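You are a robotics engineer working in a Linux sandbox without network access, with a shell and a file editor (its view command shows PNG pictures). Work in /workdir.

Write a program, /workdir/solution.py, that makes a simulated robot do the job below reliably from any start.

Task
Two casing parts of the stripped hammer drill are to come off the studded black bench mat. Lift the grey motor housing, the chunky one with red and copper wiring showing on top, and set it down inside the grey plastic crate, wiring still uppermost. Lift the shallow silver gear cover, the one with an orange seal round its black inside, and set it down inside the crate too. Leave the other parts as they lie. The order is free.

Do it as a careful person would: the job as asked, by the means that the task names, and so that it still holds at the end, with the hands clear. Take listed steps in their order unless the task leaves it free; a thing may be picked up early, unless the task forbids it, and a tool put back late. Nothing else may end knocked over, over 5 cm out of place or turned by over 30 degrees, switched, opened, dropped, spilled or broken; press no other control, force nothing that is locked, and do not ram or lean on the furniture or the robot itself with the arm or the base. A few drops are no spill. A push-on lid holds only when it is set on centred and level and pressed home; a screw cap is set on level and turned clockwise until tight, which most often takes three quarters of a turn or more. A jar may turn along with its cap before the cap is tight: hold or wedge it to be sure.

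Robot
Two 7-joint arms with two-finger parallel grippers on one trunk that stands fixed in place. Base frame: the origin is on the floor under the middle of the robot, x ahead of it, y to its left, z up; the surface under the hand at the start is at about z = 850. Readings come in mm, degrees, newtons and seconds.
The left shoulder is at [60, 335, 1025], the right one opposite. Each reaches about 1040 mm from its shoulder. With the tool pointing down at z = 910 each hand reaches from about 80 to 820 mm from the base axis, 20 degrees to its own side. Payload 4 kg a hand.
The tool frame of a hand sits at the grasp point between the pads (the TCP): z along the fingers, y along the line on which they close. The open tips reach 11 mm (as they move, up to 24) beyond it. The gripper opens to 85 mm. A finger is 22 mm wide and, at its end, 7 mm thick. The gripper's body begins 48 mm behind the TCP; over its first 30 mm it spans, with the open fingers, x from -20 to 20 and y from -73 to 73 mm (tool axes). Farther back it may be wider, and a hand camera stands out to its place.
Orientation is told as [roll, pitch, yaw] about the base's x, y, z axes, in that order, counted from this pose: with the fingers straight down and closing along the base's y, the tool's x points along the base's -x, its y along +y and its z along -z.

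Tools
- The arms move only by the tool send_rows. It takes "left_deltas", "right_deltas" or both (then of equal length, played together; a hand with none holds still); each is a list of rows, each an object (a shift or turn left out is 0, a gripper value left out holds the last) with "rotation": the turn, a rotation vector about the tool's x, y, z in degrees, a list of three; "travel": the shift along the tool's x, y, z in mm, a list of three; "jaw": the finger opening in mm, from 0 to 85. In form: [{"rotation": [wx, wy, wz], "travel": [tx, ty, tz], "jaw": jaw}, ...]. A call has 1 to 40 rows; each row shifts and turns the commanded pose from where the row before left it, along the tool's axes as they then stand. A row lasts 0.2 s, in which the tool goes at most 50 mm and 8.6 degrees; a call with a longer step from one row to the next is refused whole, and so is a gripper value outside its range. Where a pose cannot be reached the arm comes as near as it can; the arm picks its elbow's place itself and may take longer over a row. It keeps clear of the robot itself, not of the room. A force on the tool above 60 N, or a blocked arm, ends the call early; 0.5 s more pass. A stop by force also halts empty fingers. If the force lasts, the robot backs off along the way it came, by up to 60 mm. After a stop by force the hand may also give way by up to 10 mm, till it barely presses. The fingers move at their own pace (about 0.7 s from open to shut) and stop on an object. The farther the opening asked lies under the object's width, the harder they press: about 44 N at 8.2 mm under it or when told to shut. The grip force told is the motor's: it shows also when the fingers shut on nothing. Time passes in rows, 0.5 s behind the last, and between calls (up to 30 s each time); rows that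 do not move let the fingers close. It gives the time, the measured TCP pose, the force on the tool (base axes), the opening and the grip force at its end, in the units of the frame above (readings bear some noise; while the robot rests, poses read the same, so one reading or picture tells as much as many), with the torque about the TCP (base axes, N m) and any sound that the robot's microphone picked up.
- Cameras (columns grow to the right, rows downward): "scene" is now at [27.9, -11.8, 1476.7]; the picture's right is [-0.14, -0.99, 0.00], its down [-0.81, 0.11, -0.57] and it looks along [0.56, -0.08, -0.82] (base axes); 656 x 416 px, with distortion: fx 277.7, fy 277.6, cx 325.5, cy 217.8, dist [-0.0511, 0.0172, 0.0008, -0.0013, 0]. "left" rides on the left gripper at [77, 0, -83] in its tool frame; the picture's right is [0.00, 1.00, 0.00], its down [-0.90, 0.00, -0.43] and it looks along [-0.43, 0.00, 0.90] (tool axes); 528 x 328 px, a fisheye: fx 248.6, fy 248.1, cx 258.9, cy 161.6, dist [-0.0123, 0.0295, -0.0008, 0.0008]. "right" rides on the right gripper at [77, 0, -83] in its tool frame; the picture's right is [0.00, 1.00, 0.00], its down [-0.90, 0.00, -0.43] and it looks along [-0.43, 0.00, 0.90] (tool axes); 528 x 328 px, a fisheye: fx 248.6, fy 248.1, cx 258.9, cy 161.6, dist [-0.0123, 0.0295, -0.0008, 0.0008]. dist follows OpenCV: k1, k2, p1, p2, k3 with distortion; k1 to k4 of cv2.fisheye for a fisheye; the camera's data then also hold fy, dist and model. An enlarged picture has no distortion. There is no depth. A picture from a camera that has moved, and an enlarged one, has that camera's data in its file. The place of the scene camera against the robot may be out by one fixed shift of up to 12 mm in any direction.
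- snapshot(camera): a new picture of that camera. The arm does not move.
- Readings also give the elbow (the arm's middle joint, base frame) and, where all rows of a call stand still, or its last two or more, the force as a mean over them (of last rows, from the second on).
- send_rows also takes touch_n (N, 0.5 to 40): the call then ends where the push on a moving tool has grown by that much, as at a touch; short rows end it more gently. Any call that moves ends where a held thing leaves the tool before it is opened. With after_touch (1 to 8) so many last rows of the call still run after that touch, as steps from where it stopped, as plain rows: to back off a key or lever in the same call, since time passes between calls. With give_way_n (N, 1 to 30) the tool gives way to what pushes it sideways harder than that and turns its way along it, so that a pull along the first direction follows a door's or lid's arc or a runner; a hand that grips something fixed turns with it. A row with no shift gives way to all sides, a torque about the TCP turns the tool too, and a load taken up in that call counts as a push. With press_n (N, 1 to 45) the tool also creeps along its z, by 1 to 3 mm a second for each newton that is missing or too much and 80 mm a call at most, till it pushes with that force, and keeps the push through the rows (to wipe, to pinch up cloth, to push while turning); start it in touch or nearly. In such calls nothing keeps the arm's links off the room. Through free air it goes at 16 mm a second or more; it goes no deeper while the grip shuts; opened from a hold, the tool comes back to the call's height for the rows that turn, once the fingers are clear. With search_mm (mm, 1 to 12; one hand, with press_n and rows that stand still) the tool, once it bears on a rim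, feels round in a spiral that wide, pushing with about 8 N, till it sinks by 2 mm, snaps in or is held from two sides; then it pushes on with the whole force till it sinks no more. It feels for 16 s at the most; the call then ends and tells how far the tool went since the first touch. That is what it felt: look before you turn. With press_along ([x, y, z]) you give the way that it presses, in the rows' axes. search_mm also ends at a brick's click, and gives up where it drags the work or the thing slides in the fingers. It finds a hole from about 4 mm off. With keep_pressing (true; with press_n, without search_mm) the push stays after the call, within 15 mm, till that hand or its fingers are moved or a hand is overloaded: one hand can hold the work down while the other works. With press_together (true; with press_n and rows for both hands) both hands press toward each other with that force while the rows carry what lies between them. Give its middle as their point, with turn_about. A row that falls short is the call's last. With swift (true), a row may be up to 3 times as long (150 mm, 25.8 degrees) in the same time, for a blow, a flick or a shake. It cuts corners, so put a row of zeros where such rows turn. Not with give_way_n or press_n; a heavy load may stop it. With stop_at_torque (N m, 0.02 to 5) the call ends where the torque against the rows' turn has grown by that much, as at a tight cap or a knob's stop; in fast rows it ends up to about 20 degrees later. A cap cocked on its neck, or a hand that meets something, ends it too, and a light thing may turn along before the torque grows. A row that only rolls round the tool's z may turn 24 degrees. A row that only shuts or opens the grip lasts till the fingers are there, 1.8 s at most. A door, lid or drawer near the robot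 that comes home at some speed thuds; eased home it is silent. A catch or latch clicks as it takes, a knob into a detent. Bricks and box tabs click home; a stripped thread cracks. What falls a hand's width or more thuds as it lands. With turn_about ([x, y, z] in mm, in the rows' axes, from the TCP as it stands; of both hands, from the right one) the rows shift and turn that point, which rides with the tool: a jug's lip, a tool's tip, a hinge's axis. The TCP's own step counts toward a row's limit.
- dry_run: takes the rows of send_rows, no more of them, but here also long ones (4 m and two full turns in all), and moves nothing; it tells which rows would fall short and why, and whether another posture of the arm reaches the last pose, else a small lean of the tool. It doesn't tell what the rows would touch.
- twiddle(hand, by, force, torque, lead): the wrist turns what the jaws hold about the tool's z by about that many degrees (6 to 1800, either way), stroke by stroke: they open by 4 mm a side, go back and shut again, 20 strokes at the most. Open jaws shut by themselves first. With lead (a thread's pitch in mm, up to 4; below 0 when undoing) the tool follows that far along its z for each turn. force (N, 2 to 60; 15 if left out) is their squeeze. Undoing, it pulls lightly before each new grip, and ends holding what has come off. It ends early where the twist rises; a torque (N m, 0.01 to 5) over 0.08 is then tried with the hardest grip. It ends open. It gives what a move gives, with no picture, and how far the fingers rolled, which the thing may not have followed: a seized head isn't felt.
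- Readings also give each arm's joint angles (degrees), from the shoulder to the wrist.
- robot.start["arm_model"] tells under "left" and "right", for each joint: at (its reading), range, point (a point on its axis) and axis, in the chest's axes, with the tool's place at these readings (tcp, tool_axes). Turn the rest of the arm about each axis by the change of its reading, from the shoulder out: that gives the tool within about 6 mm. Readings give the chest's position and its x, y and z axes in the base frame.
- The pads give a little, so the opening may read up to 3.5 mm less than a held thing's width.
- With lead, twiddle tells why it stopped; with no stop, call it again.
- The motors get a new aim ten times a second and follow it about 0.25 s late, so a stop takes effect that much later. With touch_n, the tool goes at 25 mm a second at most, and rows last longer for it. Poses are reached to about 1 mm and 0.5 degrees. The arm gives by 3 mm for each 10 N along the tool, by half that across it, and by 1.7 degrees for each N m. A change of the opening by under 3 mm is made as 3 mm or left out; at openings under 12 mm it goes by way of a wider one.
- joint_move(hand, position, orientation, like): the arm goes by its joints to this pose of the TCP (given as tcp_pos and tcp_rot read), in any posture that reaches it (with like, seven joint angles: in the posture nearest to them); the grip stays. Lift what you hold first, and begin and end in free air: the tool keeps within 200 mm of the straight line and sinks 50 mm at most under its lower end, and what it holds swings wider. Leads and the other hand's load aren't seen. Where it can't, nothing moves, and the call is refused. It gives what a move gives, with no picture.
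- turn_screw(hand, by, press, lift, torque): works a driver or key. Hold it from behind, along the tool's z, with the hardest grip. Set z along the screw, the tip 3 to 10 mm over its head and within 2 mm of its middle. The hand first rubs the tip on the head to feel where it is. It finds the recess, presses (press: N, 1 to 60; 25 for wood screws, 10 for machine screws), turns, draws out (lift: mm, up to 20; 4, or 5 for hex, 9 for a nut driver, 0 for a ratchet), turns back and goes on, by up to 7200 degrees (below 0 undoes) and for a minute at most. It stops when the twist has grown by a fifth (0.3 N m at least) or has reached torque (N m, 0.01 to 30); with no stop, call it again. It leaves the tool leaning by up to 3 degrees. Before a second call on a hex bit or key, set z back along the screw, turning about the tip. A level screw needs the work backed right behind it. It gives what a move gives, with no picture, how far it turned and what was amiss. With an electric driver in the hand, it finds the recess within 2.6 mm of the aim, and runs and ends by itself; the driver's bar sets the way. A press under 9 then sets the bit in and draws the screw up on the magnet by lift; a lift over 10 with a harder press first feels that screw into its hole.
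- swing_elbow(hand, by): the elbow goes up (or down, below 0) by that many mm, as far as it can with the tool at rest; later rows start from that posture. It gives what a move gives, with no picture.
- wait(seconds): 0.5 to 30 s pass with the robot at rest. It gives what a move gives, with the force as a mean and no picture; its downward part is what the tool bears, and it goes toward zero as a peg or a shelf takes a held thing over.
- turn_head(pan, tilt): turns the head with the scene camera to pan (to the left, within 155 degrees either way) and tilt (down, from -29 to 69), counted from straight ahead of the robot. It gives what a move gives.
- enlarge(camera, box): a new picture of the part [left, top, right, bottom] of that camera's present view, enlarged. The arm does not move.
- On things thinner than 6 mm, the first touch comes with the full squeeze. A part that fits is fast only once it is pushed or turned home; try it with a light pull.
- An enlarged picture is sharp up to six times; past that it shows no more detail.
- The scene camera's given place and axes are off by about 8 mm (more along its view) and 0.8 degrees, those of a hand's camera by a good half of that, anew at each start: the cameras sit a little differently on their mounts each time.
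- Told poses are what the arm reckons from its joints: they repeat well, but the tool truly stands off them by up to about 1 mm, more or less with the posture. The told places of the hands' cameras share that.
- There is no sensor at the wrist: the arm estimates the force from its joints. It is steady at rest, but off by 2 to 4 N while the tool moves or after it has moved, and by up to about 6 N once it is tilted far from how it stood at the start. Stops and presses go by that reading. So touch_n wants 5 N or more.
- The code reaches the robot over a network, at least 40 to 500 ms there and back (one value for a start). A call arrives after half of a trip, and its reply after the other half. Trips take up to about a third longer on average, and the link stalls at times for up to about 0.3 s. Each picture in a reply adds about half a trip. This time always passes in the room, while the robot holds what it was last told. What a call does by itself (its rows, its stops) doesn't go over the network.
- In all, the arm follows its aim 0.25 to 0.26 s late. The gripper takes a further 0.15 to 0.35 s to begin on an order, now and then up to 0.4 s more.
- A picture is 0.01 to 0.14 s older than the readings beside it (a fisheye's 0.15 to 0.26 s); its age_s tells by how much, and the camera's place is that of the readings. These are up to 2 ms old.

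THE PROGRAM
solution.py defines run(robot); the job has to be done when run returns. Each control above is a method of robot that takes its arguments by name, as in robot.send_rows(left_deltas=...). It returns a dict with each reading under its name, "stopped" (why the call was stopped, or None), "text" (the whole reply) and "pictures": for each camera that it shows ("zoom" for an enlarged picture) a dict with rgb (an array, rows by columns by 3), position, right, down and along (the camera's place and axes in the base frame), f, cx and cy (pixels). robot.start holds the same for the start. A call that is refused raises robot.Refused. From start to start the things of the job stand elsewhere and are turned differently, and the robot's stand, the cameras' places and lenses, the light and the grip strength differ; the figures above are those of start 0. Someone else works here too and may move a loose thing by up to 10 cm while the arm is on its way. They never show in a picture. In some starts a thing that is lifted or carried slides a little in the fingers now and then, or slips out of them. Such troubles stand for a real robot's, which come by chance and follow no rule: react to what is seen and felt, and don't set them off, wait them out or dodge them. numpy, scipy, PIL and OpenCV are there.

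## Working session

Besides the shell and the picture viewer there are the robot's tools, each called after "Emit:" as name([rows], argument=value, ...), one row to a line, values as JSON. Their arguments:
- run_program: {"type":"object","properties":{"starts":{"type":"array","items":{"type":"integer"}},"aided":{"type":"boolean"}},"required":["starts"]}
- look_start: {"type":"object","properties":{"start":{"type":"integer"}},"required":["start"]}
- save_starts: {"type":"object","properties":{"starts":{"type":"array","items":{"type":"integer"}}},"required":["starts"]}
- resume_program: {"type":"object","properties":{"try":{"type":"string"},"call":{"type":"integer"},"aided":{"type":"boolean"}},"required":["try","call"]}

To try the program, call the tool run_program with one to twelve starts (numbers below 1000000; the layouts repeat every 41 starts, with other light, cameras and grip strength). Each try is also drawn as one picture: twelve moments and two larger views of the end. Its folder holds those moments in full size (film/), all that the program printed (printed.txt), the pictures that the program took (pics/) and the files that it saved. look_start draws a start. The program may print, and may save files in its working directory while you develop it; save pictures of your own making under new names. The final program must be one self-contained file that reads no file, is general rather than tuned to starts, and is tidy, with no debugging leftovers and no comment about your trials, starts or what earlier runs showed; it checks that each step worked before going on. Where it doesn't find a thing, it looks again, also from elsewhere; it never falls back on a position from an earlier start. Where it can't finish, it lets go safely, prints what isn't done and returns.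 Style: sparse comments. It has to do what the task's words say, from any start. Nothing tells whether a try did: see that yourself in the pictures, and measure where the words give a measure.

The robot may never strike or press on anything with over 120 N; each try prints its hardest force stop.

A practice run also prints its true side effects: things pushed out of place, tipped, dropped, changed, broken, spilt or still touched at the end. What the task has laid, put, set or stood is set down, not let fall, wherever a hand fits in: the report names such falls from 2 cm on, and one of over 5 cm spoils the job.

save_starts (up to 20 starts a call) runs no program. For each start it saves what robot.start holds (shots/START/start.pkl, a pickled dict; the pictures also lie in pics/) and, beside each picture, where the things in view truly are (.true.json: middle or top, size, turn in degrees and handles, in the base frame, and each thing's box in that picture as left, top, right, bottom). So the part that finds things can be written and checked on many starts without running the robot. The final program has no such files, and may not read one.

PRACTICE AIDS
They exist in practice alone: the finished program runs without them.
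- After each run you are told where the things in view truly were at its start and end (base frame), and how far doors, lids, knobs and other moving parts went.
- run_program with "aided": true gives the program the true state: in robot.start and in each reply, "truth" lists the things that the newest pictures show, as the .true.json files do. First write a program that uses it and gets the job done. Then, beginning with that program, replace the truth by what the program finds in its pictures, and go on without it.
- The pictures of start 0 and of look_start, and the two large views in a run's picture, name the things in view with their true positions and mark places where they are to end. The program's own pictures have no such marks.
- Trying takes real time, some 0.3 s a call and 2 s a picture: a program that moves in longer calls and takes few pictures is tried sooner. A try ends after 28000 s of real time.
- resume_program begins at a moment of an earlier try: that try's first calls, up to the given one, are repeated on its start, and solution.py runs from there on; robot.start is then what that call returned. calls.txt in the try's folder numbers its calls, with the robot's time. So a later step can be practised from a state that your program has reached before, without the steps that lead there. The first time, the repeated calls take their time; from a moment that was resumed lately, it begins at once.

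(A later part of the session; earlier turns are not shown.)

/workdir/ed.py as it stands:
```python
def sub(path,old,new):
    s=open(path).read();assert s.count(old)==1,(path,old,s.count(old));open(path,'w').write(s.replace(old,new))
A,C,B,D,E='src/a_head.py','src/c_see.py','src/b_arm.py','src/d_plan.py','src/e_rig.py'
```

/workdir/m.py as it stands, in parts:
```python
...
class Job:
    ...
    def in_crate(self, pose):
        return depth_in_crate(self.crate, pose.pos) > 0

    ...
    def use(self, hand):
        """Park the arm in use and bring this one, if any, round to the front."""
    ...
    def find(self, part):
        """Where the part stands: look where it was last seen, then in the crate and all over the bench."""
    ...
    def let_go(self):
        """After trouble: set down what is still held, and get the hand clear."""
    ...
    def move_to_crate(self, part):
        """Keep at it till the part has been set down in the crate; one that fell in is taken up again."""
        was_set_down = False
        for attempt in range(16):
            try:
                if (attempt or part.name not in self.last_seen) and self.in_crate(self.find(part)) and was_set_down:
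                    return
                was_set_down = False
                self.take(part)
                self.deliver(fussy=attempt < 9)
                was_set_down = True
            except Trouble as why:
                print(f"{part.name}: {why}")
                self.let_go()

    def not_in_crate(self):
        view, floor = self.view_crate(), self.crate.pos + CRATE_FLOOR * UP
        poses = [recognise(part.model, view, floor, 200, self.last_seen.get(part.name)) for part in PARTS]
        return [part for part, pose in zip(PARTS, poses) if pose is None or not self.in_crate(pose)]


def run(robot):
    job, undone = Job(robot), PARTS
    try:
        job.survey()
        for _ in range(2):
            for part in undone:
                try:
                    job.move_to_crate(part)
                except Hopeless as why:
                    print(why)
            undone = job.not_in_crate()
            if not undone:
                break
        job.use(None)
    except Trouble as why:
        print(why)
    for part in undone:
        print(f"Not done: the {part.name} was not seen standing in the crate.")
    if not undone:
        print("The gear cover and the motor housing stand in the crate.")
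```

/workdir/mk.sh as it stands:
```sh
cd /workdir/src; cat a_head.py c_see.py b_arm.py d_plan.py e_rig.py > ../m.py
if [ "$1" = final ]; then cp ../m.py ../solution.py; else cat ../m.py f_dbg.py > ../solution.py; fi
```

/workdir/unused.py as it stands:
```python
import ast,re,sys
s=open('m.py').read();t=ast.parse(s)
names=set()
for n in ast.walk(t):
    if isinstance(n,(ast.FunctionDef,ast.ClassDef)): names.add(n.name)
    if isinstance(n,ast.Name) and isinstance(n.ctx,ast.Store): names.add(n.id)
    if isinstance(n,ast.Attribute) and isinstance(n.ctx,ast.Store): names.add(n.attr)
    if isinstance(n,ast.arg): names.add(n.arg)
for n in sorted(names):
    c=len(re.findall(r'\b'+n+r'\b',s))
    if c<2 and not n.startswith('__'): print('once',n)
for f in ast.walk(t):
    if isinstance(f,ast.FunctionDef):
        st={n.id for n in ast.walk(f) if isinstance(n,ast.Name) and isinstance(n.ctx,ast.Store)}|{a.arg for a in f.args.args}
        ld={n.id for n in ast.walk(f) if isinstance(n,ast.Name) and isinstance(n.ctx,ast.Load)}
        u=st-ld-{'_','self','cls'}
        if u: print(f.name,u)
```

```bash
cd /workdir && cat src/a_head.py src/b_arm.py src/d_plan.py src/f_dbg.py
```

```text
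"""Move the gear cover and the motor housing from the bench mat into the crate."""
from collections import namedtuple

import cv2
import numpy as np
from scipy import ndimage, sparse
from scipy.sparse.csgraph import dijkstra
from scipy.spatial.transform import Rotation

MAT_Z = 850.0
CLUTTER_HEIGHT = 100.0
UP = np.array([0.0, 0.0, 1.0])
FINGERS_DOWN = np.diag([-1.0, 1.0, -1.0])
OUTWARD = {"left": 1, "right": -1}


class Trouble(Exception):
    """A step did not work out."""


class Hopeless(Exception):
    """A part cannot be found or cannot be reached."""


# ---------------------------------------------------------------- geometry

def unit(v):
    return v / np.linalg.norm(v, axis=-1, keepdims=True)


def wrap(deg):
    return (deg + 180) % 360 - 180


def bearing(v):
    return np.degrees(np.arctan2(v[..., 1], v[..., 0]))


def rot_z(deg):
    c, s = np.cos(np.radians(deg)), np.sin(np.radians(deg))
    o = np.zeros_like(c)
    return np.stack([c, -s, o, s, c, o, o, o, o + 1], -1).reshape(o.shape + (3, 3))


def rot_y(deg):
    c, s = np.cos(np.radians(deg)), np.sin(np.radians(deg))
    o = np.zeros_like(c)
    return np.stack([c, o, s, o, o + 1, o, -s, o, c], -1).reshape(o.shape + (3, 3))


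def rot_vec(deg):
    return Rotation.from_rotvec(deg, degrees=True).as_matrix()


COMPASS = rot_z(np.arange(0.0, 360, 15))[..., 0]


def turned(axes, v):
    return (axes @ np.asarray(v, float)[..., None])[..., 0]


def leaning(azimuth, tilt):
    """Tool axes with the fingers tilted from straight down toward azimuth, camera on top."""
    return rot_z(azimuth) @ rot_y(180.0 - tilt) @ rot_z(180.0)


class Pose(namedtuple("Pose", "pos axes")):
    """A place and orientation, or a stack of them."""

    def carry(self, points):
        return points @ self.axes.swapaxes(-1, -2) + self.pos[..., None, :]

    def local(self, points):
        return (points - self.pos) @ self.axes

    def then(self, inner):
        return Pose(self.pos + turned(self.axes, inner.pos), self.axes @ inner.axes)

    def inverse(self):
        back = self.axes.swapaxes(-1, -2)
        return Pose(-turned(back, self.pos), back)

    def shifted(self, by):
        return Pose(self.pos + by, self.axes)

    def pick(self, index):
        return Pose(self.pos[index], self.axes[index])

    @property
    def yaw(self):
        return bearing(self.axes[..., 0])

    @property
    def tilt(self):
        return np.degrees(np.arccos(np.clip(self.axes[..., 2, 2], -1, 1)))


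def turn_about(point, degrees):
    axes = rot_vec(degrees)
    return Pose(point - axes @ point, axes)


def on_mat(pose):
    return Pose(np.array([*pose.pos[:2], MAT_Z]), rot_z(pose.yaw))


def apart(first, second, radius):
    """About how far points at this radius differ between two poses."""
    turn = np.linalg.norm(first.axes - second.axes, axis=(-2, -1)) / np.sqrt(2)
    return np.linalg.norm(first.pos - second.pos, axis=-1) + radius * turn


def gaps(first, second):
    """Gaps between two convex outlines (or stacks of them), seen from above."""
    return ((second @ COMPASS.T).min(-2) - (first @ COMPASS.T).max(-2)).max(-1)


# ---------------------------------------------------------------- arm model

SHOULDER_TORQUE = 33.6
TALL_TOOLS = (610, -530)  # the bench's far right corner, beyond this x and y, is kept clear of


def tip_reach(opening):
    """How far the fingertips stand beyond the TCP; they swing forward as they close."""
    return 11 + 0.92 * (np.sqrt(57.15 ** 2 - (opening / 2 - 4.9) ** 2) - 43.04)


def finger_corner(opening):
    """Midway between the fingertips' corners that come lowest when the tool leans."""
    return np.array([-11, 0, tip_reach(opening)])


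def hand_spheres(opening):
    """Spheres (x, y, z, radius) in the tool frame that cover hand, camera and wrist."""
    half, tip = opening / 2, tip_reach(opening)
    sided = [(0, half + 4, tip - 8, 12), (0, half + 10, tip - 30, 15),
             (0, half / 2 + 31, -45, 20), (0, half / 2 + 31, -68, 20),
             (0, 20, -70, 24), (55, 28, -158, 24)]
    middle = [(0, 0, z, 48) for z in range(-115, -320, -38)]
    middle += [(80, 0, -96, 25), (50, 0, -115, 22)]
    return np.array(sided + [(x, -y, z, r) for x, y, z, r in sided] + middle, float)


class Arm:
    """Shoulder-elbow-wrist model of one arm; swivel is the elbow's angle from straight up."""

    def __init__(self, start, hand):
        self.name = hand
        model = start["arm_model"][hand]
        points = np.array(model["point"])
        self.shoulder = np.append(points[0, :2], points[1, 2]) + start["chest position"]
        self.upper = np.linalg.norm(points[3] - points[1])
        self.fore = np.linalg.norm(points[5] - points[3])
        self.hand = np.linalg.norm(model["tcp"] - points[5])
        k = round(model["axis"][0][2])
        self.signs = np.array([k, 1, -k, 1, -k, 1, -k])
        self.limits = np.array(model["range"])
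        self.mount = np.eye(3)
        self.mount = self.forward(np.array(model["at"]))[2].axes.T @ np.array(model["tool_axes"]).T

    def forward(self, joints):
        q = np.moveaxis(joints * self.signs, -1, 0)
        upper = rot_z(q[0]) @ rot_y(q[1])
        fore = upper @ rot_z(q[2]) @ rot_y(q[3])
        hand = fore @ rot_z(q[4]) @ rot_y(q[5]) @ rot_z(q[6])
        elbow = self.shoulder + self.upper * upper[..., 2]
        wrist = elbow + self.fore * fore[..., 2]
        return elbow, wrist, Pose(wrist + self.hand * hand[..., 2], hand @ self.mount)

    def spare_reach(self, tool):
        wrist = tool.pos - self.hand * tool.axes[..., 2]
        return self.upper + self.fore - np.linalg.norm(wrist - self.shoulder, axis=-1)

    def inverse(self, tool, swivel=0.0):
        def polar(frame, v):
            v = turned(frame.swapaxes(-1, -2), v)
            return bearing(v), np.degrees(np.arccos(np.clip(v[..., 2], -1, 1)))

        span = tool.pos - self.hand * tool.axes[..., 2] - self.shoulder
        length = np.linalg.norm(span, axis=-1, keepdims=True)
        along = (self.upper ** 2 - self.fore ** 2 + length ** 2) / (2 * length)
        out = np.sqrt(np.maximum(self.upper ** 2 - along ** 2, 1))
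        side = unit(np.cross(UP, span))
        angle = np.radians(swivel)[..., None]
        upper = unit(along * unit(span) + out * (np.cos(angle) * np.cross(unit(span), side)
                                                 + np.sin(angle) * side))
        q1, q2 = polar(np.eye(3), upper)
        backward = abs(wrap(q1 - bearing(span))) > 100
        q1, q2 = wrap(q1 + 180 * backward), np.where(backward, -q2, q2)
        frame = rot_z(q1) @ rot_y(q2)
        q3, q4 = polar(frame, unit(span - self.upper * upper))
        frame = frame @ rot_z(q3) @ rot_y(q4)
        q5, q6 = polar(frame, tool.axes[..., 2])
        q7, _ = polar(frame @ rot_z(q5) @ rot_y(q6), (tool.axes @ self.mount.T)[..., 0])
        return np.stack([q1, q2, q3, q4, q5, q6, q7], -1) * self.signs

    def follow(self, joints, goal):
        """The posture after a short straight move, in which the joints turn as little as they can."""
        def offsets(start, end):
            turn = Rotation.from_matrix(end.axes @ start.axes.T).as_rotvec(degrees=True)
            return np.concatenate([end.pos - start.pos, 3 * turn], -1)

        for left in range(8, 0, -1):
            tool = self.forward(joints)[2]
            slopes = offsets(tool, self.forward(joints + np.eye(7))[2])
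            joints = joints + slopes @ np.linalg.solve(slopes.T @ slopes + 0.02 * np.eye(6), offsets(tool, goal) / left)
        return joints

    def shoulder_torque(self, joints, weight):
        elbow, wrist, tool = self.forward(joints)
        moment = (20.5 * unit(elbow - self.shoulder) + 9.2 * unit(wrist - elbow) + 3.1 * tool.axes[..., 2]
                  + weight * (tool.pos - self.shoulder) / 1000)
        return (moment * rot_z(joints[..., 0] * self.signs[0])[..., 0]).sum(-1)

    def room(self, joints, crate):
        """How far the links stay from crate, clutter, tall tools and the robot's head."""
        elbow, wrist, tool = self.forward(joints)
        upper = np.stack([self.shoulder + t * (elbow - self.shoulder) for t in np.linspace(0.16, 1, 15)], -2)
        fore = np.stack([elbow + t * (wrist - elbow) for t in np.linspace(0.1, 1, 8)], -2)
        links = np.concatenate([upper, fore], -2)
        below = np.minimum(links[..., 2] - CLUTTER_Z, wall_distance(crate, links)) - np.repeat([58, 48], [15, 8])
        head = np.linalg.norm(links[..., :2], axis=-1) - 190
        hand = np.stack([wrist, (wrist + tool.pos) / 2], -2)
        corner = np.linalg.norm(np.maximum((hand[..., :2] - TALL_TOOLS) * [-1, 1], 0), axis=-1) - 48
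        return np.concatenate([below, head, corner], -1).min(-1)

    def ease(self, tool, joints, crate, weight):
        """Margin of a posture to reach, joint limits, strength and the room (about mm)."""
        to_limit = np.minimum(joints - self.limits[:, 0], self.limits[:, 1] - joints).min(-1)
        return np.minimum.reduce([2 * self.spare_reach(tool), 2 * (to_limit - 3),
                                  2 * (joints[..., 5] - 12), self.room(joints, crate),
                                  8 * (SHOULDER_TORQUE - self.shoulder_torque(joints, weight))])

    def best_posture(self, tools, crate, weight=0.0, swivels=(0, -12, 12, -25, 25, -40, 40, -50, 50, -60, 60)):
        """Swivel and margin that best suit a short run of tool poses (or stacks of them)."""
        swivels = np.array(swivels, float)
        loaded = list(zip(tools, np.broadcast_to(weight, len(tools))))
        margins = np.array([np.min([self.ease(t, self.inverse(t, s), crate, w) for t, w in loaded], 0)
                            for s in swivels])
        best = (np.minimum(margins, 40).T - 0.2 * abs(swivels)).T.argmax(0)
        return swivels[best], np.take_along_axis(margins, best[None], 0)[0]


# ---------------------------------------------------------------- the parts and their grips

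Grip = namedtuple("Grip", "middle along skew lead width opening floor cost")
Part = namedtuple("Part", "name model hull grips weight hang swing")


def cover_grips(tilt):
    """On the seal's slanting wall. Jaws set askew only turn the cover, to bring that wall in line."""
    lead = 0.29 * tilt - 13
    for back in (0, 180):
        yield Grip((-29.5, 14.2), 56 + back, 0, lead, 5.5, 22, 17, 0)
        for skew in (-35, -20, 20, 35):
            yield Grip((-30.5, 12.7), 56 + back, skew, lead, 5.5, 27, 17, 10 + 0.2 * abs(skew))
        yield Grip((60, 0), 85 + back, 35, lead, 15, 46, 17, 45)
        yield Grip((22, 45), -2 + back, -35, lead, 18, 48, 17, 45)


def housing_grips(tilt):
    """Across the bearing boss and the tube beside it, passing the screw post behind the left finger."""
    yield Grip((-4.8, 8.6), 84 - 0.35 * max(tilt - 30, 0), 0, min(0.23 * tilt - 7, 0.5), 52.5, 60, 71, 0)


def prism(height, *outline):
    return np.array([(x, y, z) for x, y in outline for z in (0, height)], float)


# hang: how a lifted part tips in the fingers; swing: how far that brings its foot ahead.
COVER = Part("gear cover", COVER_MODEL, prism(
    28, (-72, -25), (-56, -43), (-35, -53), (0, -57), (33, -56), (61, -36), (70, 30), (49, 55), (7, 54),
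    (-41, 49), (-61, 36)),
    cover_grips, weight=2.5, hang=turn_about((-29.5, 14.2, 22), (4.5, 6.6, 0)), swing=0)
HOUSING = Part("motor housing", HOUSING_MODEL, prism(
    70, (-73, 11), (-58, -42), (-50, -51), (30, -72), (52, -58), (72, -15), (71, 42), (55, 64), (35, 73),
    (-20, 60), (-46, 50), (-66, 26)),
    housing_grips, weight=10.5, hang=turn_about((-4.8, 8.6, 78), (12, 0, 0)), swing=16)


def grip_pose(grip, tilt, opening, height):
    """Tool pose in the part's frame, with the fingers' lowest corners at this height."""
    azimuth = grip.along + grip.skew
    axes = leaning(azimuth, tilt)
    corner = np.array([*grip.middle, height]) + grip.lead * rot_z(azimuth)[:, 0]
    return Pose(corner - axes @ finger_corner(opening), axes)


# ---------------------------------------------------------------- planning

CLUTTER_Z, RIM_Z = MAT_Z + CLUTTER_HEIGHT, MAT_Z + CRATE_HEIGHT
Pick = namedtuple("Pick", "arm grip tilt swivel pull score")
Spot = namedtuple("Spot", "rest margin risk")
NO_SPOT = Spot(None, 0, np.inf)


def crate_gap(crate, points):
    """How far outside the crate these points lie, seen from above."""
    return np.linalg.norm(np.maximum(abs(crate.local(points)[..., :2]) - CRATE_OUTER, 0), axis=-1)


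def depth_in_crate(crate, points):
    return (CRATE_INNER - abs(crate.local(points)[..., :2])).min(-1)


def wall_distance(crate, points):
    beside = np.maximum(crate_gap(crate, points), depth_in_crate(crate, points))
    return np.hypot(beside, np.maximum(points[..., 2] - RIM_Z, 0))


def hand_clearance(tool, opening, crate):
    spheres = hand_spheres(opening)
    return (wall_distance(crate, tool.carry(spheres[:, :3])) - spheres[:, 3]).min(-1)


def hand_headroom(tool, opening, relief):
    spheres = hand_spheres(opening)
    centres = tool.carry(spheres[:, :3])
    return (centres[..., 2] - spheres[:, 3] - MAT_Z - relief.highest(centres, 16)).min(-1)


def backed_off(tool, distance):
    return tool.shifted(-distance * tool.axes[..., 2])


def drawn_back(tool, distance):
    return tool.shifted(-distance * unit(tool.axes[..., 2] * [1, 1, 0]))


def within_reach(arm, tool, spare):
    """The tool pose, drawn toward the shoulder as far as the arm's length demands."""
    inward = unit((arm.shoulder - tool.pos + arm.hand * tool.axes[:, 2]) * [1, 1, 0])
    steps = np.arange(0.0, 400, 2)[:, None] * inward
    return tool.shifted(steps[np.argmax(arm.spare_reach(tool.shifted(steps)) >= spare)])


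def askew(arm, tool):
    """How far the tool is turned from facing away from the shoulder."""
    return wrap(bearing(tool.axes[..., 0] + tool.axes[..., 2]) - bearing(tool.pos - arm.shoulder))


def plan_pick(arm, part, pose, crate, relief, misses):
    """The best way for this arm to take the part, or None; misses are tool poses that came to nothing.

    The part is pulled back by as much as its foot swings out, and further if it is too far off to lift."""
    grips, tilts = zip(*[(grip, tilt) for tilt in np.arange(10.0, 56, 2) for grip in part.grips(tilt)])
    local = [grip_pose(g, t, g.width, g.floor) for g, t in zip(grips, tilts)]
    tool = pose.then(Pose(*map(np.array, zip(*local))))
    doubt = np.clip(-hand_headroom(tool, grips[0].opening, relief), 0, 30)
    doubt += sum(18 * np.maximum(1 - apart(tool, miss, 100) / 50, 0) for miss in misses)
    for pull in part.swing + np.arange(0, 100, 20):
        run = [tool, backed_off(tool.shifted(30 * UP), 70), drawn_back(tool.shifted(30 * UP), pull)]
        swivel, margin = arm.best_posture(run, crate, np.array([0, 0, part.weight]))
        margin = np.minimum.reduce([margin] + [hand_clearance(t, 60, crate) for t in run])
        picks = [Pick(arm, g, t, s, pull, min(m, 24) - 0.8 * max(t - 22, 0) - 0.2 * t - 0.1 * abs(s) - g.cost - d)
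                 for g, t, s, m, d in zip(grips, tilts, swivel, margin, doubt + pull) if m > 2]
        if picks:
            return max(picks, key=lambda pick: pick.score)
    return None


def rests_at(places, z):
    """Upright poses from rows of x, y and yaw."""
    return Pose(np.column_stack([places[:, :2], np.full(len(places), z)]), rot_z(places[:, 2]))


def lattice(*axes):
    return np.stack(np.meshgrid(*axes, indexing="ij"), -1).reshape(-1, len(axes)).astype(float)


def crate_room(crate, outlines, taken):
    """Room round these outlines in the crate, beside what is taken or else leaving room for the other part."""
    room = depth_in_crate(crate, outlines).min(-1)
    if taken is not None:
        return np.minimum(room, gaps(outlines, taken))
    radius, margin = 80, 28
    corners = box(0, 0, *(CRATE_INNER - radius - margin))
    left_free = np.max([gaps(outlines, crate.carry(radius * COMPASS + [x, y, 0])) for x, y in corners], 0)
    return np.minimum(room, left_free)


class Ways:
    """The safest ways for a held part: low, short, and over as little as can be, should it fall."""

    STEP, CORNER, SHAPE = np.array([25.0, 25.0, 15.0]), np.array([150.0, -625.0, 0.0]), (38, 47, 24)

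    def __init__(self, arm, hold, tool, crate, relief):
        self.arm, self.hold, self.crate, self.relief = arm, hold, crate, relief
        here = tool.then(hold.level)
        self.nodes = lattice(*map(range, self.SHAPE)) * self.STEP + self.CORNER
        start = self.node(here)
        self.nodes += [*here.pos[:2], here.yaw] - self.nodes[start]
        rests = rests_at(self.nodes, MAT_Z)
        tools = rests.then(hold.level.inverse()).shifted(self.lifts(rests)[:, None] * UP)
        near = (arm.spare_reach(tools) > -50) & (abs(askew(arm, tools)) < 135)
        margin = np.full(len(near), -200.0)
        margin[near] = arm.best_posture([tools.pick(near)], crate, hold.part.weight, (0, -30, 30, -55, 55))[1]
        outlines = rests.carry(hold.part.hull)
        off_rim = np.maximum(crate_gap(crate, outlines).min(-1), depth_in_crate(crate, outlines).min(-1))
        toll = 0.12 + np.maximum(6 - margin, 0) / 3 + np.interp(off_rim, [0, 25], [1.5, 0])
        toll += np.mean([np.interp(relief.highest(rests.pos, r), [11, 15, 45], [0, 0.2, 1]) for r in (45, 65, 85)], 0)
        moves = np.int32(lattice(*[(-1, 0, 1)] * 3))
        index = np.arange(len(toll)).reshape(self.SHAPE)
        ends = np.stack([np.roll(index, move, (0, 1, 2)).ravel() for move in moves], 1)
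        risks = toll[ends] * np.linalg.norm(moves * self.STEP, axis=1)
        graph = sparse.csr_matrix((risks.ravel(), ends.ravel(), np.arange(0, ends.size + 1, len(moves))))
        self.risks, self.previous = dijkstra(graph, indices=start, return_predecessors=True)

    def node(self, rest):
        place = np.stack([rest.pos[..., 0], rest.pos[..., 1], rest.yaw], -1)
        index = np.rint((place - self.nodes[0]) / self.STEP).astype(int)
        return np.ravel_multi_index(index.T, self.SHAPE, ("clip", "clip", "wrap"))

    def risk(self, rests):
        return self.risks[self.node(rests)]

    def best_spot(self, rests, room, dislike):
        """The best of these resting poses, given the room round each and what else speaks against it."""
        def worth(margin):
            return np.interp(margin, [0, 12, 30], [-40, 12, 30]) - against[keep]

        tools, risk = rests.then(self.hold.level.inverse()), self.risk(rests)
        turn = abs(askew(self.arm, tools))
        against = 0.2 * (risk + dislike) + 0.03 * turn
        keep = np.flatnonzero((room > 4) & (turn < 125) & (self.arm.spare_reach(tools) > 3) & (risk < 2000))
        if not len(keep):
            return NO_SPOT
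        room = np.minimum(room[keep], hand_clearance(tools.pick(keep), self.hold.grip.opening, self.crate))
        order = np.argsort(-worth(room))[:2500]
        keep, tool = keep[order], tools.pick(keep[order])
        ease = self.arm.best_posture([tool, tool.shifted(50 * UP)], self.crate, self.hold.part.weight)[1]
        margin = np.minimum(room[order], ease)
        best = np.argmax(np.where(margin > 4, worth(margin), -np.inf))
        return Spot(rests.pick(keep[best]), margin[best], risk[keep[best]]) if margin[best] > 4 else NO_SPOT

    def lifts(self, rests):
        """How far over these resting poses part and hand pass clear of the crate and of what lies about."""
        tools = rests.then(self.hold.level.inverse())
        spheres = np.vstack([hand_spheres(self.hold.grip.opening), np.pad(self.hold.load, ((0, 0), (0, 1)))])
        centres, radii = tools.carry(spheres[:, :3]), spheres[:, 3]
        lowest = centres[..., 2] - radii
        over_crate = np.where(crate_gap(self.crate, centres) < radii + 25, RIM_Z + 28 - lowest, 0).max(-1)
        return np.maximum(over_crate, MAT_Z + 38 + self.relief.highest(rests.pos, 95) - lowest.min(-1))

    def route(self, rest):
        """Resting poses under the way from the start to this one."""
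        chain = [self.node(rest)]
        while self.previous[chain[-1]] >= 0:
            chain.append(self.previous[chain[-1]])
        path = np.vstack([self.nodes[chain[-1]], self.nodes[chain[-2:0:-1]], [*rest.pos[:2], rest.yaw]])
        path[:, 2] = np.unwrap(path[:, 2], period=360)
        for _ in range(2):
            path[1:-1] = (path[:-2] + 2 * path[1:-1] + path[2:]) / 4
        return rests_at(path, MAT_Z)

    def tools(self, route):
        """Tool poses along a route, rising in good time."""
        steps = np.arange(len(route.pos))
        lifts = (self.lifts(route) - self.STEP[0] * abs(steps[:, None] - steps)).max(1)
        tools = route.then(self.hold.level.inverse()).shifted(lifts[:, None] * UP)
        return [within_reach(self.arm, tools.pick(i), 6) for i in steps]


def plan_travel(arm, joints, goal, swivel, crate, opening):
    """Joint postures that lead the empty hand to the goal, over the clutter and past the crate, or None."""
    start = arm.forward(joints)[2]
    ends = [t.pos - arm.shoulder for t in (start, goal)]
    turn = [bearing(e) for e in ends]
    radius = [np.hypot(*e[:2]) for e in ends]
    skew = [askew(arm, t) for t in (start, goal)]
    tilt = [180 - t.tilt for t in (start, goal)]
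    options = []
    for legs, rise in ((1, 0), (2, 0), (2, 40), (3, 0), (3, 40), (3, 80), (4, 0), (4, 60), (4, 110), (5, 170)):
        stops = [joints]
        for t in np.arange(1, legs) / legs:
            a, r, s, k, z = (v[0] + t * (v[1] - v[0]) for v in (turn, radius, skew, tilt, [e[2] for e in ends]))
            tool = within_reach(arm, Pose(arm.shoulder + rot_z(a) @ [r, 0, z + rise], leaning(a + s, k)), 15)
            stops.append(arm.inverse(tool, arm.best_posture([tool], crate)[0]))
        stops.append(arm.inverse(goal, swivel))
        path = np.concatenate([np.linspace(a, b, 12) for a, b in zip(stops, stops[1:])])
        tools = arm.forward(path)[2]
        room = np.minimum.reduce([tools.carry(finger_corner(opening)[None])[:, 0, 2] - CLUTTER_Z + 15,
                                  hand_clearance(tools, opening, crate), arm.ease(tools, path, crate, 0) + 10])
        options.append((room.min() - min(20, room[0] - 3, room[-1] - 3), stops[1:]))
        if options[-1][0] >= 0:
            break
    shortfall, stops = max(options, key=lambda option: option[0])
    return stops if shortfall > -14 else None


import pickle as _pk
TRUTH={};PICS=[];LOG=open('log.txt','w');_N=('motor housing','gear cover','finished-work crate')
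def _r(v,k=1): return np.round(np.asarray(v,float),k).tolist()
def _log(*a): print(*a,file=LOG,flush=True)
def _tp(n):
    t=TRUTH.get(n)
    return t and Pose(np.array([*t['centre'][:2],t['foot_top_z'][0]],float),rot_z(float(t['yaw'])))
_call=Rig.call
def _c(rig,control,**a):
    try: r=_call(rig,control,**a)
    except Trouble as e: _log('REFUSED',control,a.get('position'),a.get('like'),e);raise
    for t in r.get('truth') or []: TRUTH[t['name']]=t
    h=a.get('hand') or ('left' if 'left_deltas' in a else 'right' if 'right_deltas' in a else None);n=rig.now
    snd=[l for l in r['text'].split('\n') if 'sound' in l or 'heard' in l]
    if h: _log(n['time_s'],control,h,n[h+'_tcp_pos'],n[h+'_tcp_rot'],'F',n[h+'_force'],'w',n[h+'_grip_width'],n[h+'_grip_force'],'q',np.round(n[h+'_joint angles']).astype(int).tolist(),(r['stopped'] or '')[:90],snd or '')
    for c,p in (r.get('pictures') or {}).items():
        if control=='snapshot':
            _log(n['time_s'],'pic',len(PICS),c,[(k[:5],TRUTH[k]['centre'],TRUTH[k]['yaw'],TRUTH[k]['tilt']) for k in _N if k in TRUTH])
            PICS.append((c,c,p,{k:v for k,v in n.items() if k not in('pictures','truth','text','arm_model')},{k:TRUTH.get(k) for k in _N},dict(rig.camera_offsets)))
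    return r
Rig.call=_c
_refine=refine;_FITS=[]
def refine(model,view,pose,free):
    m,p=_refine(model,view,pose,free);_FITS.append(round(m,2))
    if len(free)==6: _log('   held',round(m,2),_r(p.pos),'tilt',_r(p.tilt))
    if len(free)==3: _log('   rest',round(m,2),_r(p.pos),_r(p.yaw))
    return m,p
_rec=recognise
def recognise(model,view,centre,half,expected=None):
    _FITS.clear();p=_rec(model,view,centre,half,expected)
    n={id(COVER_MODEL):_N[1],id(HOUSING_MODEL):_N[0],id(CRATE_MODEL):_N[2]}[id(model)];t=_tp(n)
    _log('   saw',n[:5],_FITS,p and (_r(p.pos),_r(p.yaw)),p and t and ('err',_r(p.pos-t.pos),_r(wrap(p.yaw-t.yaw))))
    return p
def _wrap(name,show):
    f=getattr(Job,name)
    def g(self,*a):
        r=f(self,*a);_log('  ',name,show(self,r));return r
    setattr(Job,name,g)
_wrap('choose_pick',lambda j,p:(p.arm.name,p.grip.along,'skew',p.grip.skew,'tilt',float(p.tilt),'sw',float(p.swivel),'pull',int(p.pull),_r(p.score)))
for _n in('spot_in_crate','spot_on_mat','next_spot','nearest_spot'): _wrap(_n,lambda j,s:(s.rest and _r(s.rest.pos,0),s.rest and _r(s.rest.yaw,0),'m',_r(s.margin),'risk',_r(s.risk)))
_wrap('survey',lambda j,r:np.save('bench.npy',j.bench.heights))
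_wrap('check_hold',lambda j,r:_r(r));_wrap('crate_has_moved',lambda j,r:r);_wrap('calibrate',lambda j,r:{k:_r(v) for k,v in j.rig.camera_offsets.items()})
_run=run
def run(robot):
    for t in robot.start.get('truth') or []: TRUTH[t['name']]=t
    try: _run(robot)
    finally: _pk.dump(PICS,open('pics.pkl','wb'))
```

```bash
cd /workdir && cat src/c_see.py; cat lg.py pm.py; nproc
```

```text
# ---------------------------------------------------------------- what the things look like

MAT, DARK, GREY, LIGHT = (62, 60, 58), (36, 34, 34), (118, 112, 110), (182, 178, 168)
RED, ORANGE, BRASS, BRONZE = (195, 115, 105), (205, 92, 76), (185, 140, 75), (122, 110, 80)


class Model:
    """A thing's top view, painted with colour and height; pitch is mm per cell."""

    def __init__(self, half, pitch, least_match, strokes):
        self.pitch, self.least_match, fine = pitch, least_match, 4
        self.middle = round(half / pitch)
        size = 2 * self.middle + 1
        colour = np.zeros((size * fine, size * fine, 3), np.uint8)
        height = np.zeros(colour.shape[:2], np.uint8)
        for paint, z, width, *points in strokes:
            cells = np.int32(16 * ((np.array(points) / pitch + self.middle + 0.5) * fine - 0.5))
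            for canvas, value in ((colour, paint), (height, z)):
                if width:
                    cv2.polylines(canvas, [np.vstack([cells, cells[-1:]])], False, value,
                                  round(width / pitch * fine), shift=4)
                else:
                    cv2.fillPoly(canvas, [cells], value, shift=4)
        self.colour = cv2.resize(np.float32(colour), (size, size), interpolation=cv2.INTER_AREA)
        cells = height.reshape(size, fine, size, fine)
        self.height, self.painted = np.float32(cells.max((1, 3))), cells.min((1, 3)) > 0
        y, x = (np.mgrid[:size, :size] - self.middle) * pitch
        self.points = np.dstack([x, y, self.height])

    def visible(self, eye):
        """The cells that the thing itself does not hide from an eye given in its own frame."""
        seen, ray = self.painted.copy(), eye - self.points
        for rise in np.linspace(0, np.ptp(self.height[self.painted]), 25)[1:]:
            cell = np.float32((self.points + ray * rise / ray[..., 2:])[..., :2] / self.pitch + self.middle)
            seen &= cv2.remap(self.height, cell, None, cv2.INTER_NEAREST) < self.height + rise + 2 * self.pitch
        return seen


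def closed(*points):
    return (*points, points[0])


def box(x, y, half_x, half_y):
    return [(x + i * half_x, y + j * half_y) for i, j in ((-1, -1), (1, -1), (1, 1), (-1, 1))]


def discs(centre, z, *rings):
    return [(paint, z, 2 * radius, centre) for paint, radius in rings]


CRATE_OUTER, CRATE_INNER = np.array([200.0, 150.0]), np.array([181.0, 131.0])
CRATE_HEIGHT, CRATE_FLOOR = 170, 12
CRATE_MODEL = Model(270, 3.0, 0.5, [
    (MAT, CRATE_HEIGHT, 0, *box(0, 0, 215, 165)), (LIGHT, CRATE_HEIGHT, 0, *box(0, 0, 200, 150)),
    (GREY, CRATE_HEIGHT, 0, *box(0, 0, 190, 140)), (GREY, CRATE_FLOOR, 0, *box(0, 0, *CRATE_INNER)),
    *((DARK, CRATE_FLOOR, 0, *box(42.4 * (i - 3.5), 48 * (j - 2), 12, 12.5)) for i in range(8) for j in range(5))])

COVER_RIM = closed((-60, 35), (-52, 37.6), (-40, 47.8), (-5, 48), (7, 53), (49, 54.2), (69.4, 30), (60, -36),
                   (33, -54.8), (0, -54.6), (-35, -50.5), (-55, -42), (-63, -20), (-60, 0))
COVER_SEAL = closed((-5.4, 40), (36, 36.6), (45.6, 32.6), (53.2, 23.4), (54.4, 8), (52, -13), (45.6, -33.2),
                    (27, -42.6), (-13.6, -43), (-20.6, -40.4), (-28, -29.8), (-37.6, -27.4), (-42, -20),
                    (-41, -9), (-34, 5.6), (-13, 36.8))
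COVER_MODEL = Model(84, 1.0, 0.5, [
    (MAT, 26, 0, *COVER_RIM), (MAT, 26, 20, *COVER_RIM), ((140, 133, 121), 18, 0, *COVER_RIM),
    (LIGHT, 26, 2.5, *COVER_RIM), (DARK, 18, 0, *COVER_SEAL), (LIGHT, 26, 6, *COVER_SEAL),
    *(d for at in ((-21.6, 38.4), (50.4, 45), (-33.4, -33.8)) for d in discs(at, 26, (LIGHT, 5.5), (MAT, 2.8))),
    (ORANGE, 26, 2.3, *COVER_SEAL)])

HOUSING_RIM = ((7, 51), (-19, 59.4), (-45, 48.6), (-60, 25), (-62, 1), (-49, -26), (-32, -44), (-6, -48), (10, -38))
HOUSING_MODEL = Model(76, 1.0, 0.43, [
    (MAT, 59, 10, *HOUSING_RIM), (DARK, 59, 0, *HOUSING_RIM, (58, -42), (50, -8), (58, 20), (30, 36)),
    (LIGHT, 59, 2.5, *HOUSING_RIM), (LIGHT, 59, 8, (18, -34), (51, -35)), (DARK, 59, 2.5, (19, -33), (36, -35)),
    (DARK, 59, 4, (47, -34.5)), (LIGHT, 67, 2, (29, -2), (40, -30)),
    (RED, 67, 6.5, (-44, 39.4), (-51, 27), (-54.4, 12), (-53.6, -2), (-48, -18), (-28, -17)),
    (RED, 67, 5, (23.5, -13), (6, -31.6), (-9, -38), (-28, -35)), (RED, 67, 5, (6, -29), (-10, -24), (-9, -37)),
    (RED, 67, 4.7, (24.5, 15), (22, 30.8), (10, 43)), (RED, 67, 0, (-30, 51), (-22, 54), (-12, 44), (-27, 44)),
    (GREY, 72, 0, (-47, 18), (-39, 28), (-30, 18), (-30, -3), (-38, -14), (-47, 0)),
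    (GREY, 72, 0, (0, 28), (10, 34), (19, 24), (21, 8), (27, -10), (12, -5), (12, -21), (3, -25), (-4, -12)),
    (BRASS, 72, 8, (-16.5, -15), (-19.2, -35)), (BRASS, 72, 7, (-5, 48), (-6.6, 39)),
    *discs((41.5, 8.3), 72, (LIGHT, 14.3), (MAT, 12.3), (LIGHT, 7), (DARK, 5)),
    *(d for at in ((-35, -28.5), (10, 43)) for d in discs(at, 72, (BRONZE, 6), (RED, 2))),
    *(d for at in ((-47.4, -18), (6, -31.6), (22, 30.8)) for d in discs(at, 72, (RED, 5.8), (LIGHT, 3.6), (GREY, 1.6))),
    *(d for at in ((-41.2, -0.8), (-32, 39.6), (9.5, 26)) for d in discs(at, 82, (LIGHT, 4.5), (DARK, 2))),
    *discs((12.7, 7), 87, (LIGHT, 8), (DARK, 5.8)),
    *discs((-14, 9), 87, (LIGHT, 16.5), (BRONZE, 13.3), ((82, 70, 50), 10.5), (BRONZE, 6.3), (DARK, 3.4))])


# ---------------------------------------------------------------- seeing

class View:
    """A picture with its camera's pose; for a hand camera also the hand that shows in it."""

    def __init__(self, picture, offset=(0, 0, 0), tool=None, opening=None):
        self.picture, self.tool, self.opening = picture, tool, opening
        self.rgb = np.float32(picture["rgb"])
        axes = np.column_stack([picture[k] for k in ("right", "down", "along")])
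        self.eye = Pose(picture["position"] + axes @ offset, axes)

    def project(self, points):
        lens = self.picture
        x, y, z = np.moveaxis(self.eye.local(points), -1, 0)
        k = lens.get("dist")
        if lens.get("model") == "fisheye":
            r = np.hypot(x, y) + 1e-9
            angle = np.arctan2(r, z)
            gain = angle * np.polyval([*k[::-1], 1], np.minimum(angle, 1.3) ** 2) / r
            u, v = x * gain, y * gain
        else:
            u, v = x / np.maximum(z, 1), y / np.maximum(z, 1)
            if k is not None:
                r2 = np.minimum(u * u + v * v, 3)
                gain = np.polyval([k[4], k[1], k[0], 1], r2)
                u, v = (u * gain + 2 * k[2] * u * v + k[3] * (r2 + 2 * u * u),
                        v * gain + 2 * k[3] * u * v + k[2] * (r2 + 2 * v * v))
        return np.float32(np.stack([lens["f"] * u + lens["cx"], lens.get("fy", lens["f"]) * v + lens["cy"]], -1))

    def sample(self, points):
        return cv2.remap(self.rgb, self.project(points), None, cv2.INTER_LINEAR, borderMode=cv2.BORDER_REPLICATE)

    def shows(self, points):
        """Which points lie in the picture and are not behind the fingers."""
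        pixels = self.project(points)
        seen = ((pixels > 2) & (pixels < np.array(self.rgb.shape[1::-1]) - 3)).all(-1)
        if self.tool is not None:
            seen &= unit(self.eye.local(points))[..., 2] > 0.53
            eye = self.tool.local(self.eye.pos)
            ray = self.tool.local(points) - eye
            for x in (11, -11):
                part = (x - eye[0]) / np.minimum(ray[..., 0], -1e-6)
                y, z = abs(eye[1] + part * ray[..., 1]), eye[2] + part * ray[..., 2]
                behind_tip = tip_reach(self.opening) + 3 - z
                seen &= ~((part < 1) & (behind_tip > 0) & (y > self.opening / 2 - 3)
                          & (y < self.opening / 2 + 12 + 0.5 * behind_tip))
        return seen


def contrast(rgb, mask, blur):
    """Local brightness and redness contrast, which light and colour cast hardly change."""
    def smooth(sigma):
        both = cv2.GaussianBlur(np.dstack([plain * weight, weight]), (0, 0), sigma)
        return both[..., :2] / (both[..., 2:] + 1e-4)

    level = rgb.mean(-1) + 25
    plain = np.dstack([np.log(level), 3 * (rgb[..., 0] - rgb[..., 1]) / level])
    weight = np.float32(mask)[..., None]
    return np.tanh(4 * (smooth(blur) - smooth(3 * blur + 2))) * weight


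RESTING, LEVEL, FREE = [0, 1, 5], [0, 1, 2, 5], [0, 1, 2, 3, 4, 5]


def refine(model, view, pose, free):
    """Match (up to 1) and pose of the model's best fit; free lists the axes that may change."""
    pivot = model.height[model.painted].mean() * UP
    axes = np.diag([model.pitch] * 3 + [np.degrees(2 / model.middle)] * 3)[free]

    def moved(by):
        return pose.then(turn_about(pivot, by[3:]).shifted(by[:3]))

    def misfit(at):
        return unit(contrast(view.sample(at.carry(model.points)), mask, blur)[mask].ravel() + 1e-9) - wanted

    pixel = np.linalg.norm(view.eye.pos - pose.pos) / view.picture["f"] / model.pitch
    for blur in np.hypot((3, 1.5, 0.7), 0.5 * pixel):
        mask = model.visible(pose.local(view.eye.pos)) & view.shows(pose.carry(model.points))
        if mask.sum() < 0.15 * model.painted.sum():
            return 0.0, pose
        wanted = unit(contrast(model.colour, mask, blur)[mask].ravel())
        error, probes = misfit(pose), 0.3 * blur * axes
        for _ in range(8):
            slopes = np.column_stack([misfit(moved(p)) - misfit(moved(-p)) for p in probes]) / 2
            step = -np.linalg.lstsq(slopes, error, rcond=None)[0]
            tries = [(misfit(moved(k * step @ probes)), k) for k in (1, 2.5)] + [(error, 0)]
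            error, k = min(tries, key=lambda t: t[0] @ t[0])
            pose = moved(k * step @ probes)
            if k * abs(step).max() < 0.1:
                break
    return float(1 - error @ error / 2 - max(0.35 - mask.sum() / model.painted.sum(), 0)), pose


def search(model, view, centre, half):
    """The likeliest poses of a thing that rests at the height of centre, within half of it."""
    pitch, blur = 2 * model.pitch, 1.2
    cells, pad = round(half / pitch), model.middle // 2
    y, x = np.mgrid[-cells - pad:cells + pad + 1, -cells - pad:cells + pad + 1] * pitch
    wanted = contrast(model.colour, model.painted, 2 * blur)
    layers = []
    for z in np.unique(model.height[model.painted]):
        points = np.dstack([x, y, np.full_like(x, z)]) + centre
        mask = model.painted & (model.height == z)
        layers.append((contrast(view.sample(points), view.shows(points), blur),
                       np.dstack([wanted * mask[..., None], np.float32(mask)])))
    yaws, scores = np.arange(0.0, 360, 8), []
    for yaw in yaws:
        back = 2 * rot_z(-yaw)[:2, :2]
        warp = np.column_stack([back, model.middle - back @ [pad, pad]])
        product, energy, total = 0, 0, 0
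        for seen, layer in layers:
            layer = cv2.warpAffine(layer, warp, (2 * pad + 1,) * 2, flags=cv2.INTER_LINEAR | cv2.WARP_INVERSE_MAP)
            product += cv2.matchTemplate(seen, layer[..., :2].copy(), cv2.TM_CCORR)
            energy += cv2.matchTemplate((seen ** 2).sum(-1), layer[..., 2].copy(), cv2.TM_CCORR)
            total += (layer[..., :2] ** 2).sum()
        scores.append(product / np.sqrt(total * (energy + 0.05 * total)))
    scores, found = np.array(scores), []
    for _ in range(6):
        k, row, column = np.unravel_index(scores.argmax(), scores.shape)
        found.append(Pose(centre + [(column - cells) * pitch, (row - cells) * pitch, 0], rot_z(yaws[k])))
        scores[abs(wrap(yaws - yaws[k])) < 30, max(row - 4, 0):row + 5, max(column - 4, 0):column + 5] = -1
    return found


def recognise(model, view, centre, half, expected=None):
    """The pose of a thing that stands near centre, upright or a little aslant, or None."""
    def best(guesses):
        fits = [refine(model, view, guess, LEVEL) for guess in guesses]
        return max([fit for fit in fits if abs(fit[1].pos[2] - centre[2]) < 35],
                   key=lambda fit: fit[0], default=(0, None))

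    match, pose = best([] if expected is None else [expected])
    if match < model.least_match + 0.1:
        match, pose = best(search(model, view, centre, half) + ([] if pose is None else [pose]))
    if abs(match - model.least_match) < 0.17:
        aslant = refine(model, view, pose, FREE)
        if aslant[0] > match + 0.04:
            match, pose = aslant
    return pose if match >= model.least_match else None


def surface(views):
    """Points (x, y, height over the mat) on which these pictures, taken side by side, agree."""
    def texture(view, points):
        level = np.log(view.sample(points).mean(-1) + 15)
        level = cv2.GaussianBlur(level, (0, 0), 0.7) - cv2.GaussianBlur(level, (0, 0), 3)
        return level / np.sqrt(cv2.GaussianBlur(level ** 2, (0, 0), 3) + 0.012 ** 2)

    def misfit(depth):
        errors = [np.minimum((texture(view, eye + rays * depth) - wanted) ** 2, 2) for view in views[1:]]
        return cv2.GaussianBlur(np.mean(errors, 0), (0, 0), 2.5)

    eye = views[0].eye.pos
    y, x = np.mgrid[-1.3:1.3:1 / 180, -1.0:1.4:1 / 180]
    rays = np.dstack([x, y, np.full_like(x, -1)])
    wanted, depths = texture(views[0], eye + rays), eye[2] - MAT_Z - np.arange(-30, 200, 6.0)
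    misfits = np.array([misfit(depth) for depth in depths])
    best, least = misfits.argmin(0), misfits.min(0)
    rival = np.where(abs(depths[:, None, None] - depths[best]) > 25, misfits, 9).min(0)
    points = eye + rays * depths[best][..., None]
    seen = views[0].shows(points) & views[-1].shows(points)
    sure = ndimage.binary_erosion(seen & (least < 0.5) & (least < 0.7 * rival) & (best > 0), np.ones((3, 3)))
    x, y, z = points[sure].T
    plane, height = np.column_stack([x, y, np.ones_like(x)]), z - MAT_Z
    for above in (16, 5, 5):
        mat = (height < above) & (height > -18)
        height = z - plane @ np.linalg.lstsq(plane[mat], z[mat], rcond=None)[0]
    # Screws and the like are too low to measure, but light against the mat.
    light = contrast(views[0].sample(points), seen, 2.5)[sure][:, 0] > 0.5
    return np.column_stack([x, y, np.maximum(height, 15 * light)])[height > -12]


class Relief:
    """How high things stand on the mat, cell by cell."""

    CELL = 8.0
    PLACES = np.moveaxis(np.mgrid[100:1100:CELL, -700:650:CELL, MAT_Z:MAT_Z + 1][..., 0], 0, -1)

    def __init__(self, heights):
        self.heights = heights

    @classmethod
    def measured(cls, points, left_out):
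        """The relief of these points without the outlined things; what was not seen counts as high."""
        heights = np.full(cls.PLACES.shape[:2], np.nan)
        cells = np.ravel_multi_index(cls.cells(points), heights.shape)
        filled = np.flatnonzero(np.bincount(cells) > 1)
        heights.flat[filled] = ndimage.median(points[:, 2], cells, filled)
        for outline in left_out:
            heights[cls.within(outline, 20)] = 0
        distance, nearest = ndimage.distance_transform_edt(np.isnan(heights), return_indices=True)
        heights = np.where(distance < 5, heights[tuple(nearest)], CLUTTER_HEIGHT).clip(0, CLUTTER_HEIGHT)
        return cls(ndimage.median_filter(heights, 3))

    @classmethod
    def cells(cls, points):
        index = np.rint((points - cls.PLACES[0, 0]) / cls.CELL).astype(int)
        return tuple(index[..., k].clip(0, cls.PLACES.shape[k] - 1) for k in (0, 1))

    @classmethod
    def within(cls, outline, margin):
        return gaps(cls.PLACES[..., None, :], outline) < margin

    def including(self, outline):
        return Relief(np.maximum(self.heights, self.within(outline, 4) * (outline[:, 2].max() - MAT_Z)))

    def highest(self, points, radius):
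        size = 2 * round(radius / self.CELL) + 1
        return cv2.dilate(self.heights, cv2.getStructuringElement(cv2.MORPH_ELLIPSE, (size, size)))[self.cells(points)]

    def bare_radius(self, points):
        return self.CELL * ndimage.distance_transform_edt(self.heights < 12)[self.cells(points)]
import sys,re
# compact log: lg.py run t0 t1 [mode]
d,t0,t1=sys.argv[1],float(sys.argv[2]),float(sys.argv[3]);mode=sys.argv[4] if len(sys.argv)>4 else ''
t=0
for l in open(f'runs/{d}/log.txt'):
    m=re.match(r'([\d.]+) ',l)
    if m: t=float(m[1])
    if not t0<=t<=t1: continue
    l=l.rstrip()
    if ' pic ' in l:
        if 'p' not in mode: continue
        l=re.sub(r", \('finis.*",'',l)
    if l.startswith('   rest'): continue
    if 's' in mode and not re.search(r'choose|check_hold|held|stopped|REFUSED|spot_',l): continue
    if 'q' not in mode: l=re.sub(r'q \[.*?\]','',l)
    l=l.replace('send_rows','rows').replace('joint_move','jm').replace('the force on the tool changed by as much as was asked','TOUCH').replace(', ',',')
    l=re.sub(r'(\d{2,})\.\d(?=[,\]])',r'\1',l);l=re.sub(r'\((left|right) hand\)','',l);l=re.sub(r'; the( comm.*?)?(?=\[|$)','',l)
    print(l[:175])
import sys,cv2,glob,numpy as np
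run=sys.argv[1];ims=[]
for k in sys.argv[2:]:
    p=glob.glob(f'runs/{run}/pics/{int(k):03d}_*.png')[0];im=cv2.resize(cv2.imread(p),(528,328));cv2.putText(im,k,(4,16),0,0.6,(0,255,255),2);ims.append(im)
while len(ims)%3: ims.append(np.zeros_like(ims[0]))
cv2.imwrite('v/a.png',np.vstack([np.hstack(ims[i:i+3]) for i in range(0,len(ims),3)]))
2
```

```bash
cd /workdir && python - <<'E'
from ed import *
sub(E,'''        """Keep at it till the part has been set down in the crate; one that fell in is taken up again."""
        was_set_down = False
        for attempt in range(16):
            try:
                if (attempt or part.name not in self.last_seen) and self.in_crate(self.find(part)) and was_set_down:
                    return
''','''        """Keep at it till the part has been set down in the crate and is seen there; tells if it is."""
        was_set_down = False
        for attempt in range(16):
            try:
                if (attempt or part.name not in self.last_seen) and self.in_crate(self.find(part)) and was_set_down:
                    return True
''')
sub(E,'''                print(f"{part.name}: {why}")
                self.let_go()

''','''                print(f"{part.name}: {why}")
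                self.let_go()
        return False

''')
sub(E,'''                try:
                    job.move_to_crate(part)
                except Hopeless as why:''','''                try:
                    if job.move_to_crate(part):
                        undone = [other for other in undone if other is not part]
                except Hopeless as why:''')
sub(E,'''            undone = job.not_in_crate()
            if not undone:
                break
        job.use(None)
    except Trouble as why:
        print(why)
    for part in undone:
        print(f"Not done: the {part.name} was not seen standing in the crate.")
    if not undone:
        print("The gear cover and the motor housing stand in the crate.")''','''            undone = job.not_in_crate()
            if not undone:
                print("The gear cover and the motor housing stand in the crate.")
                break
        job.use(None)
    except Trouble as why:
        print(f"Stopped before the last look and the parking of the arms were done: {why}")
    for part in undone:
        print(f"Not done: the {part.name} was not seen standing in the crate.")''')
E
sh mk.sh && python unused.py; awk 'length>120' m.py | wc -l; python -c "import m" && tail -22 m.py
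```

```text
0


def run(robot):
    job, undone = Job(robot), PARTS
    try:
        job.survey()
        for _ in range(2):
            for part in undone:
                try:
                    if job.move_to_crate(part):
                        undone = [other for other in undone if other is not part]
                except Hopeless as why:
                    print(why)
            undone = job.not_in_crate()
            if not undone:
                print("The gear cover and the motor housing stand in the crate.")
                break
        job.use(None)
    except Trouble as why:
        print(f"Stopped before the last look and the parking of the arms were done: {why}")
    for part in undone:
        print(f"Not done: the {part.name} was not seen standing in the crate.")
```

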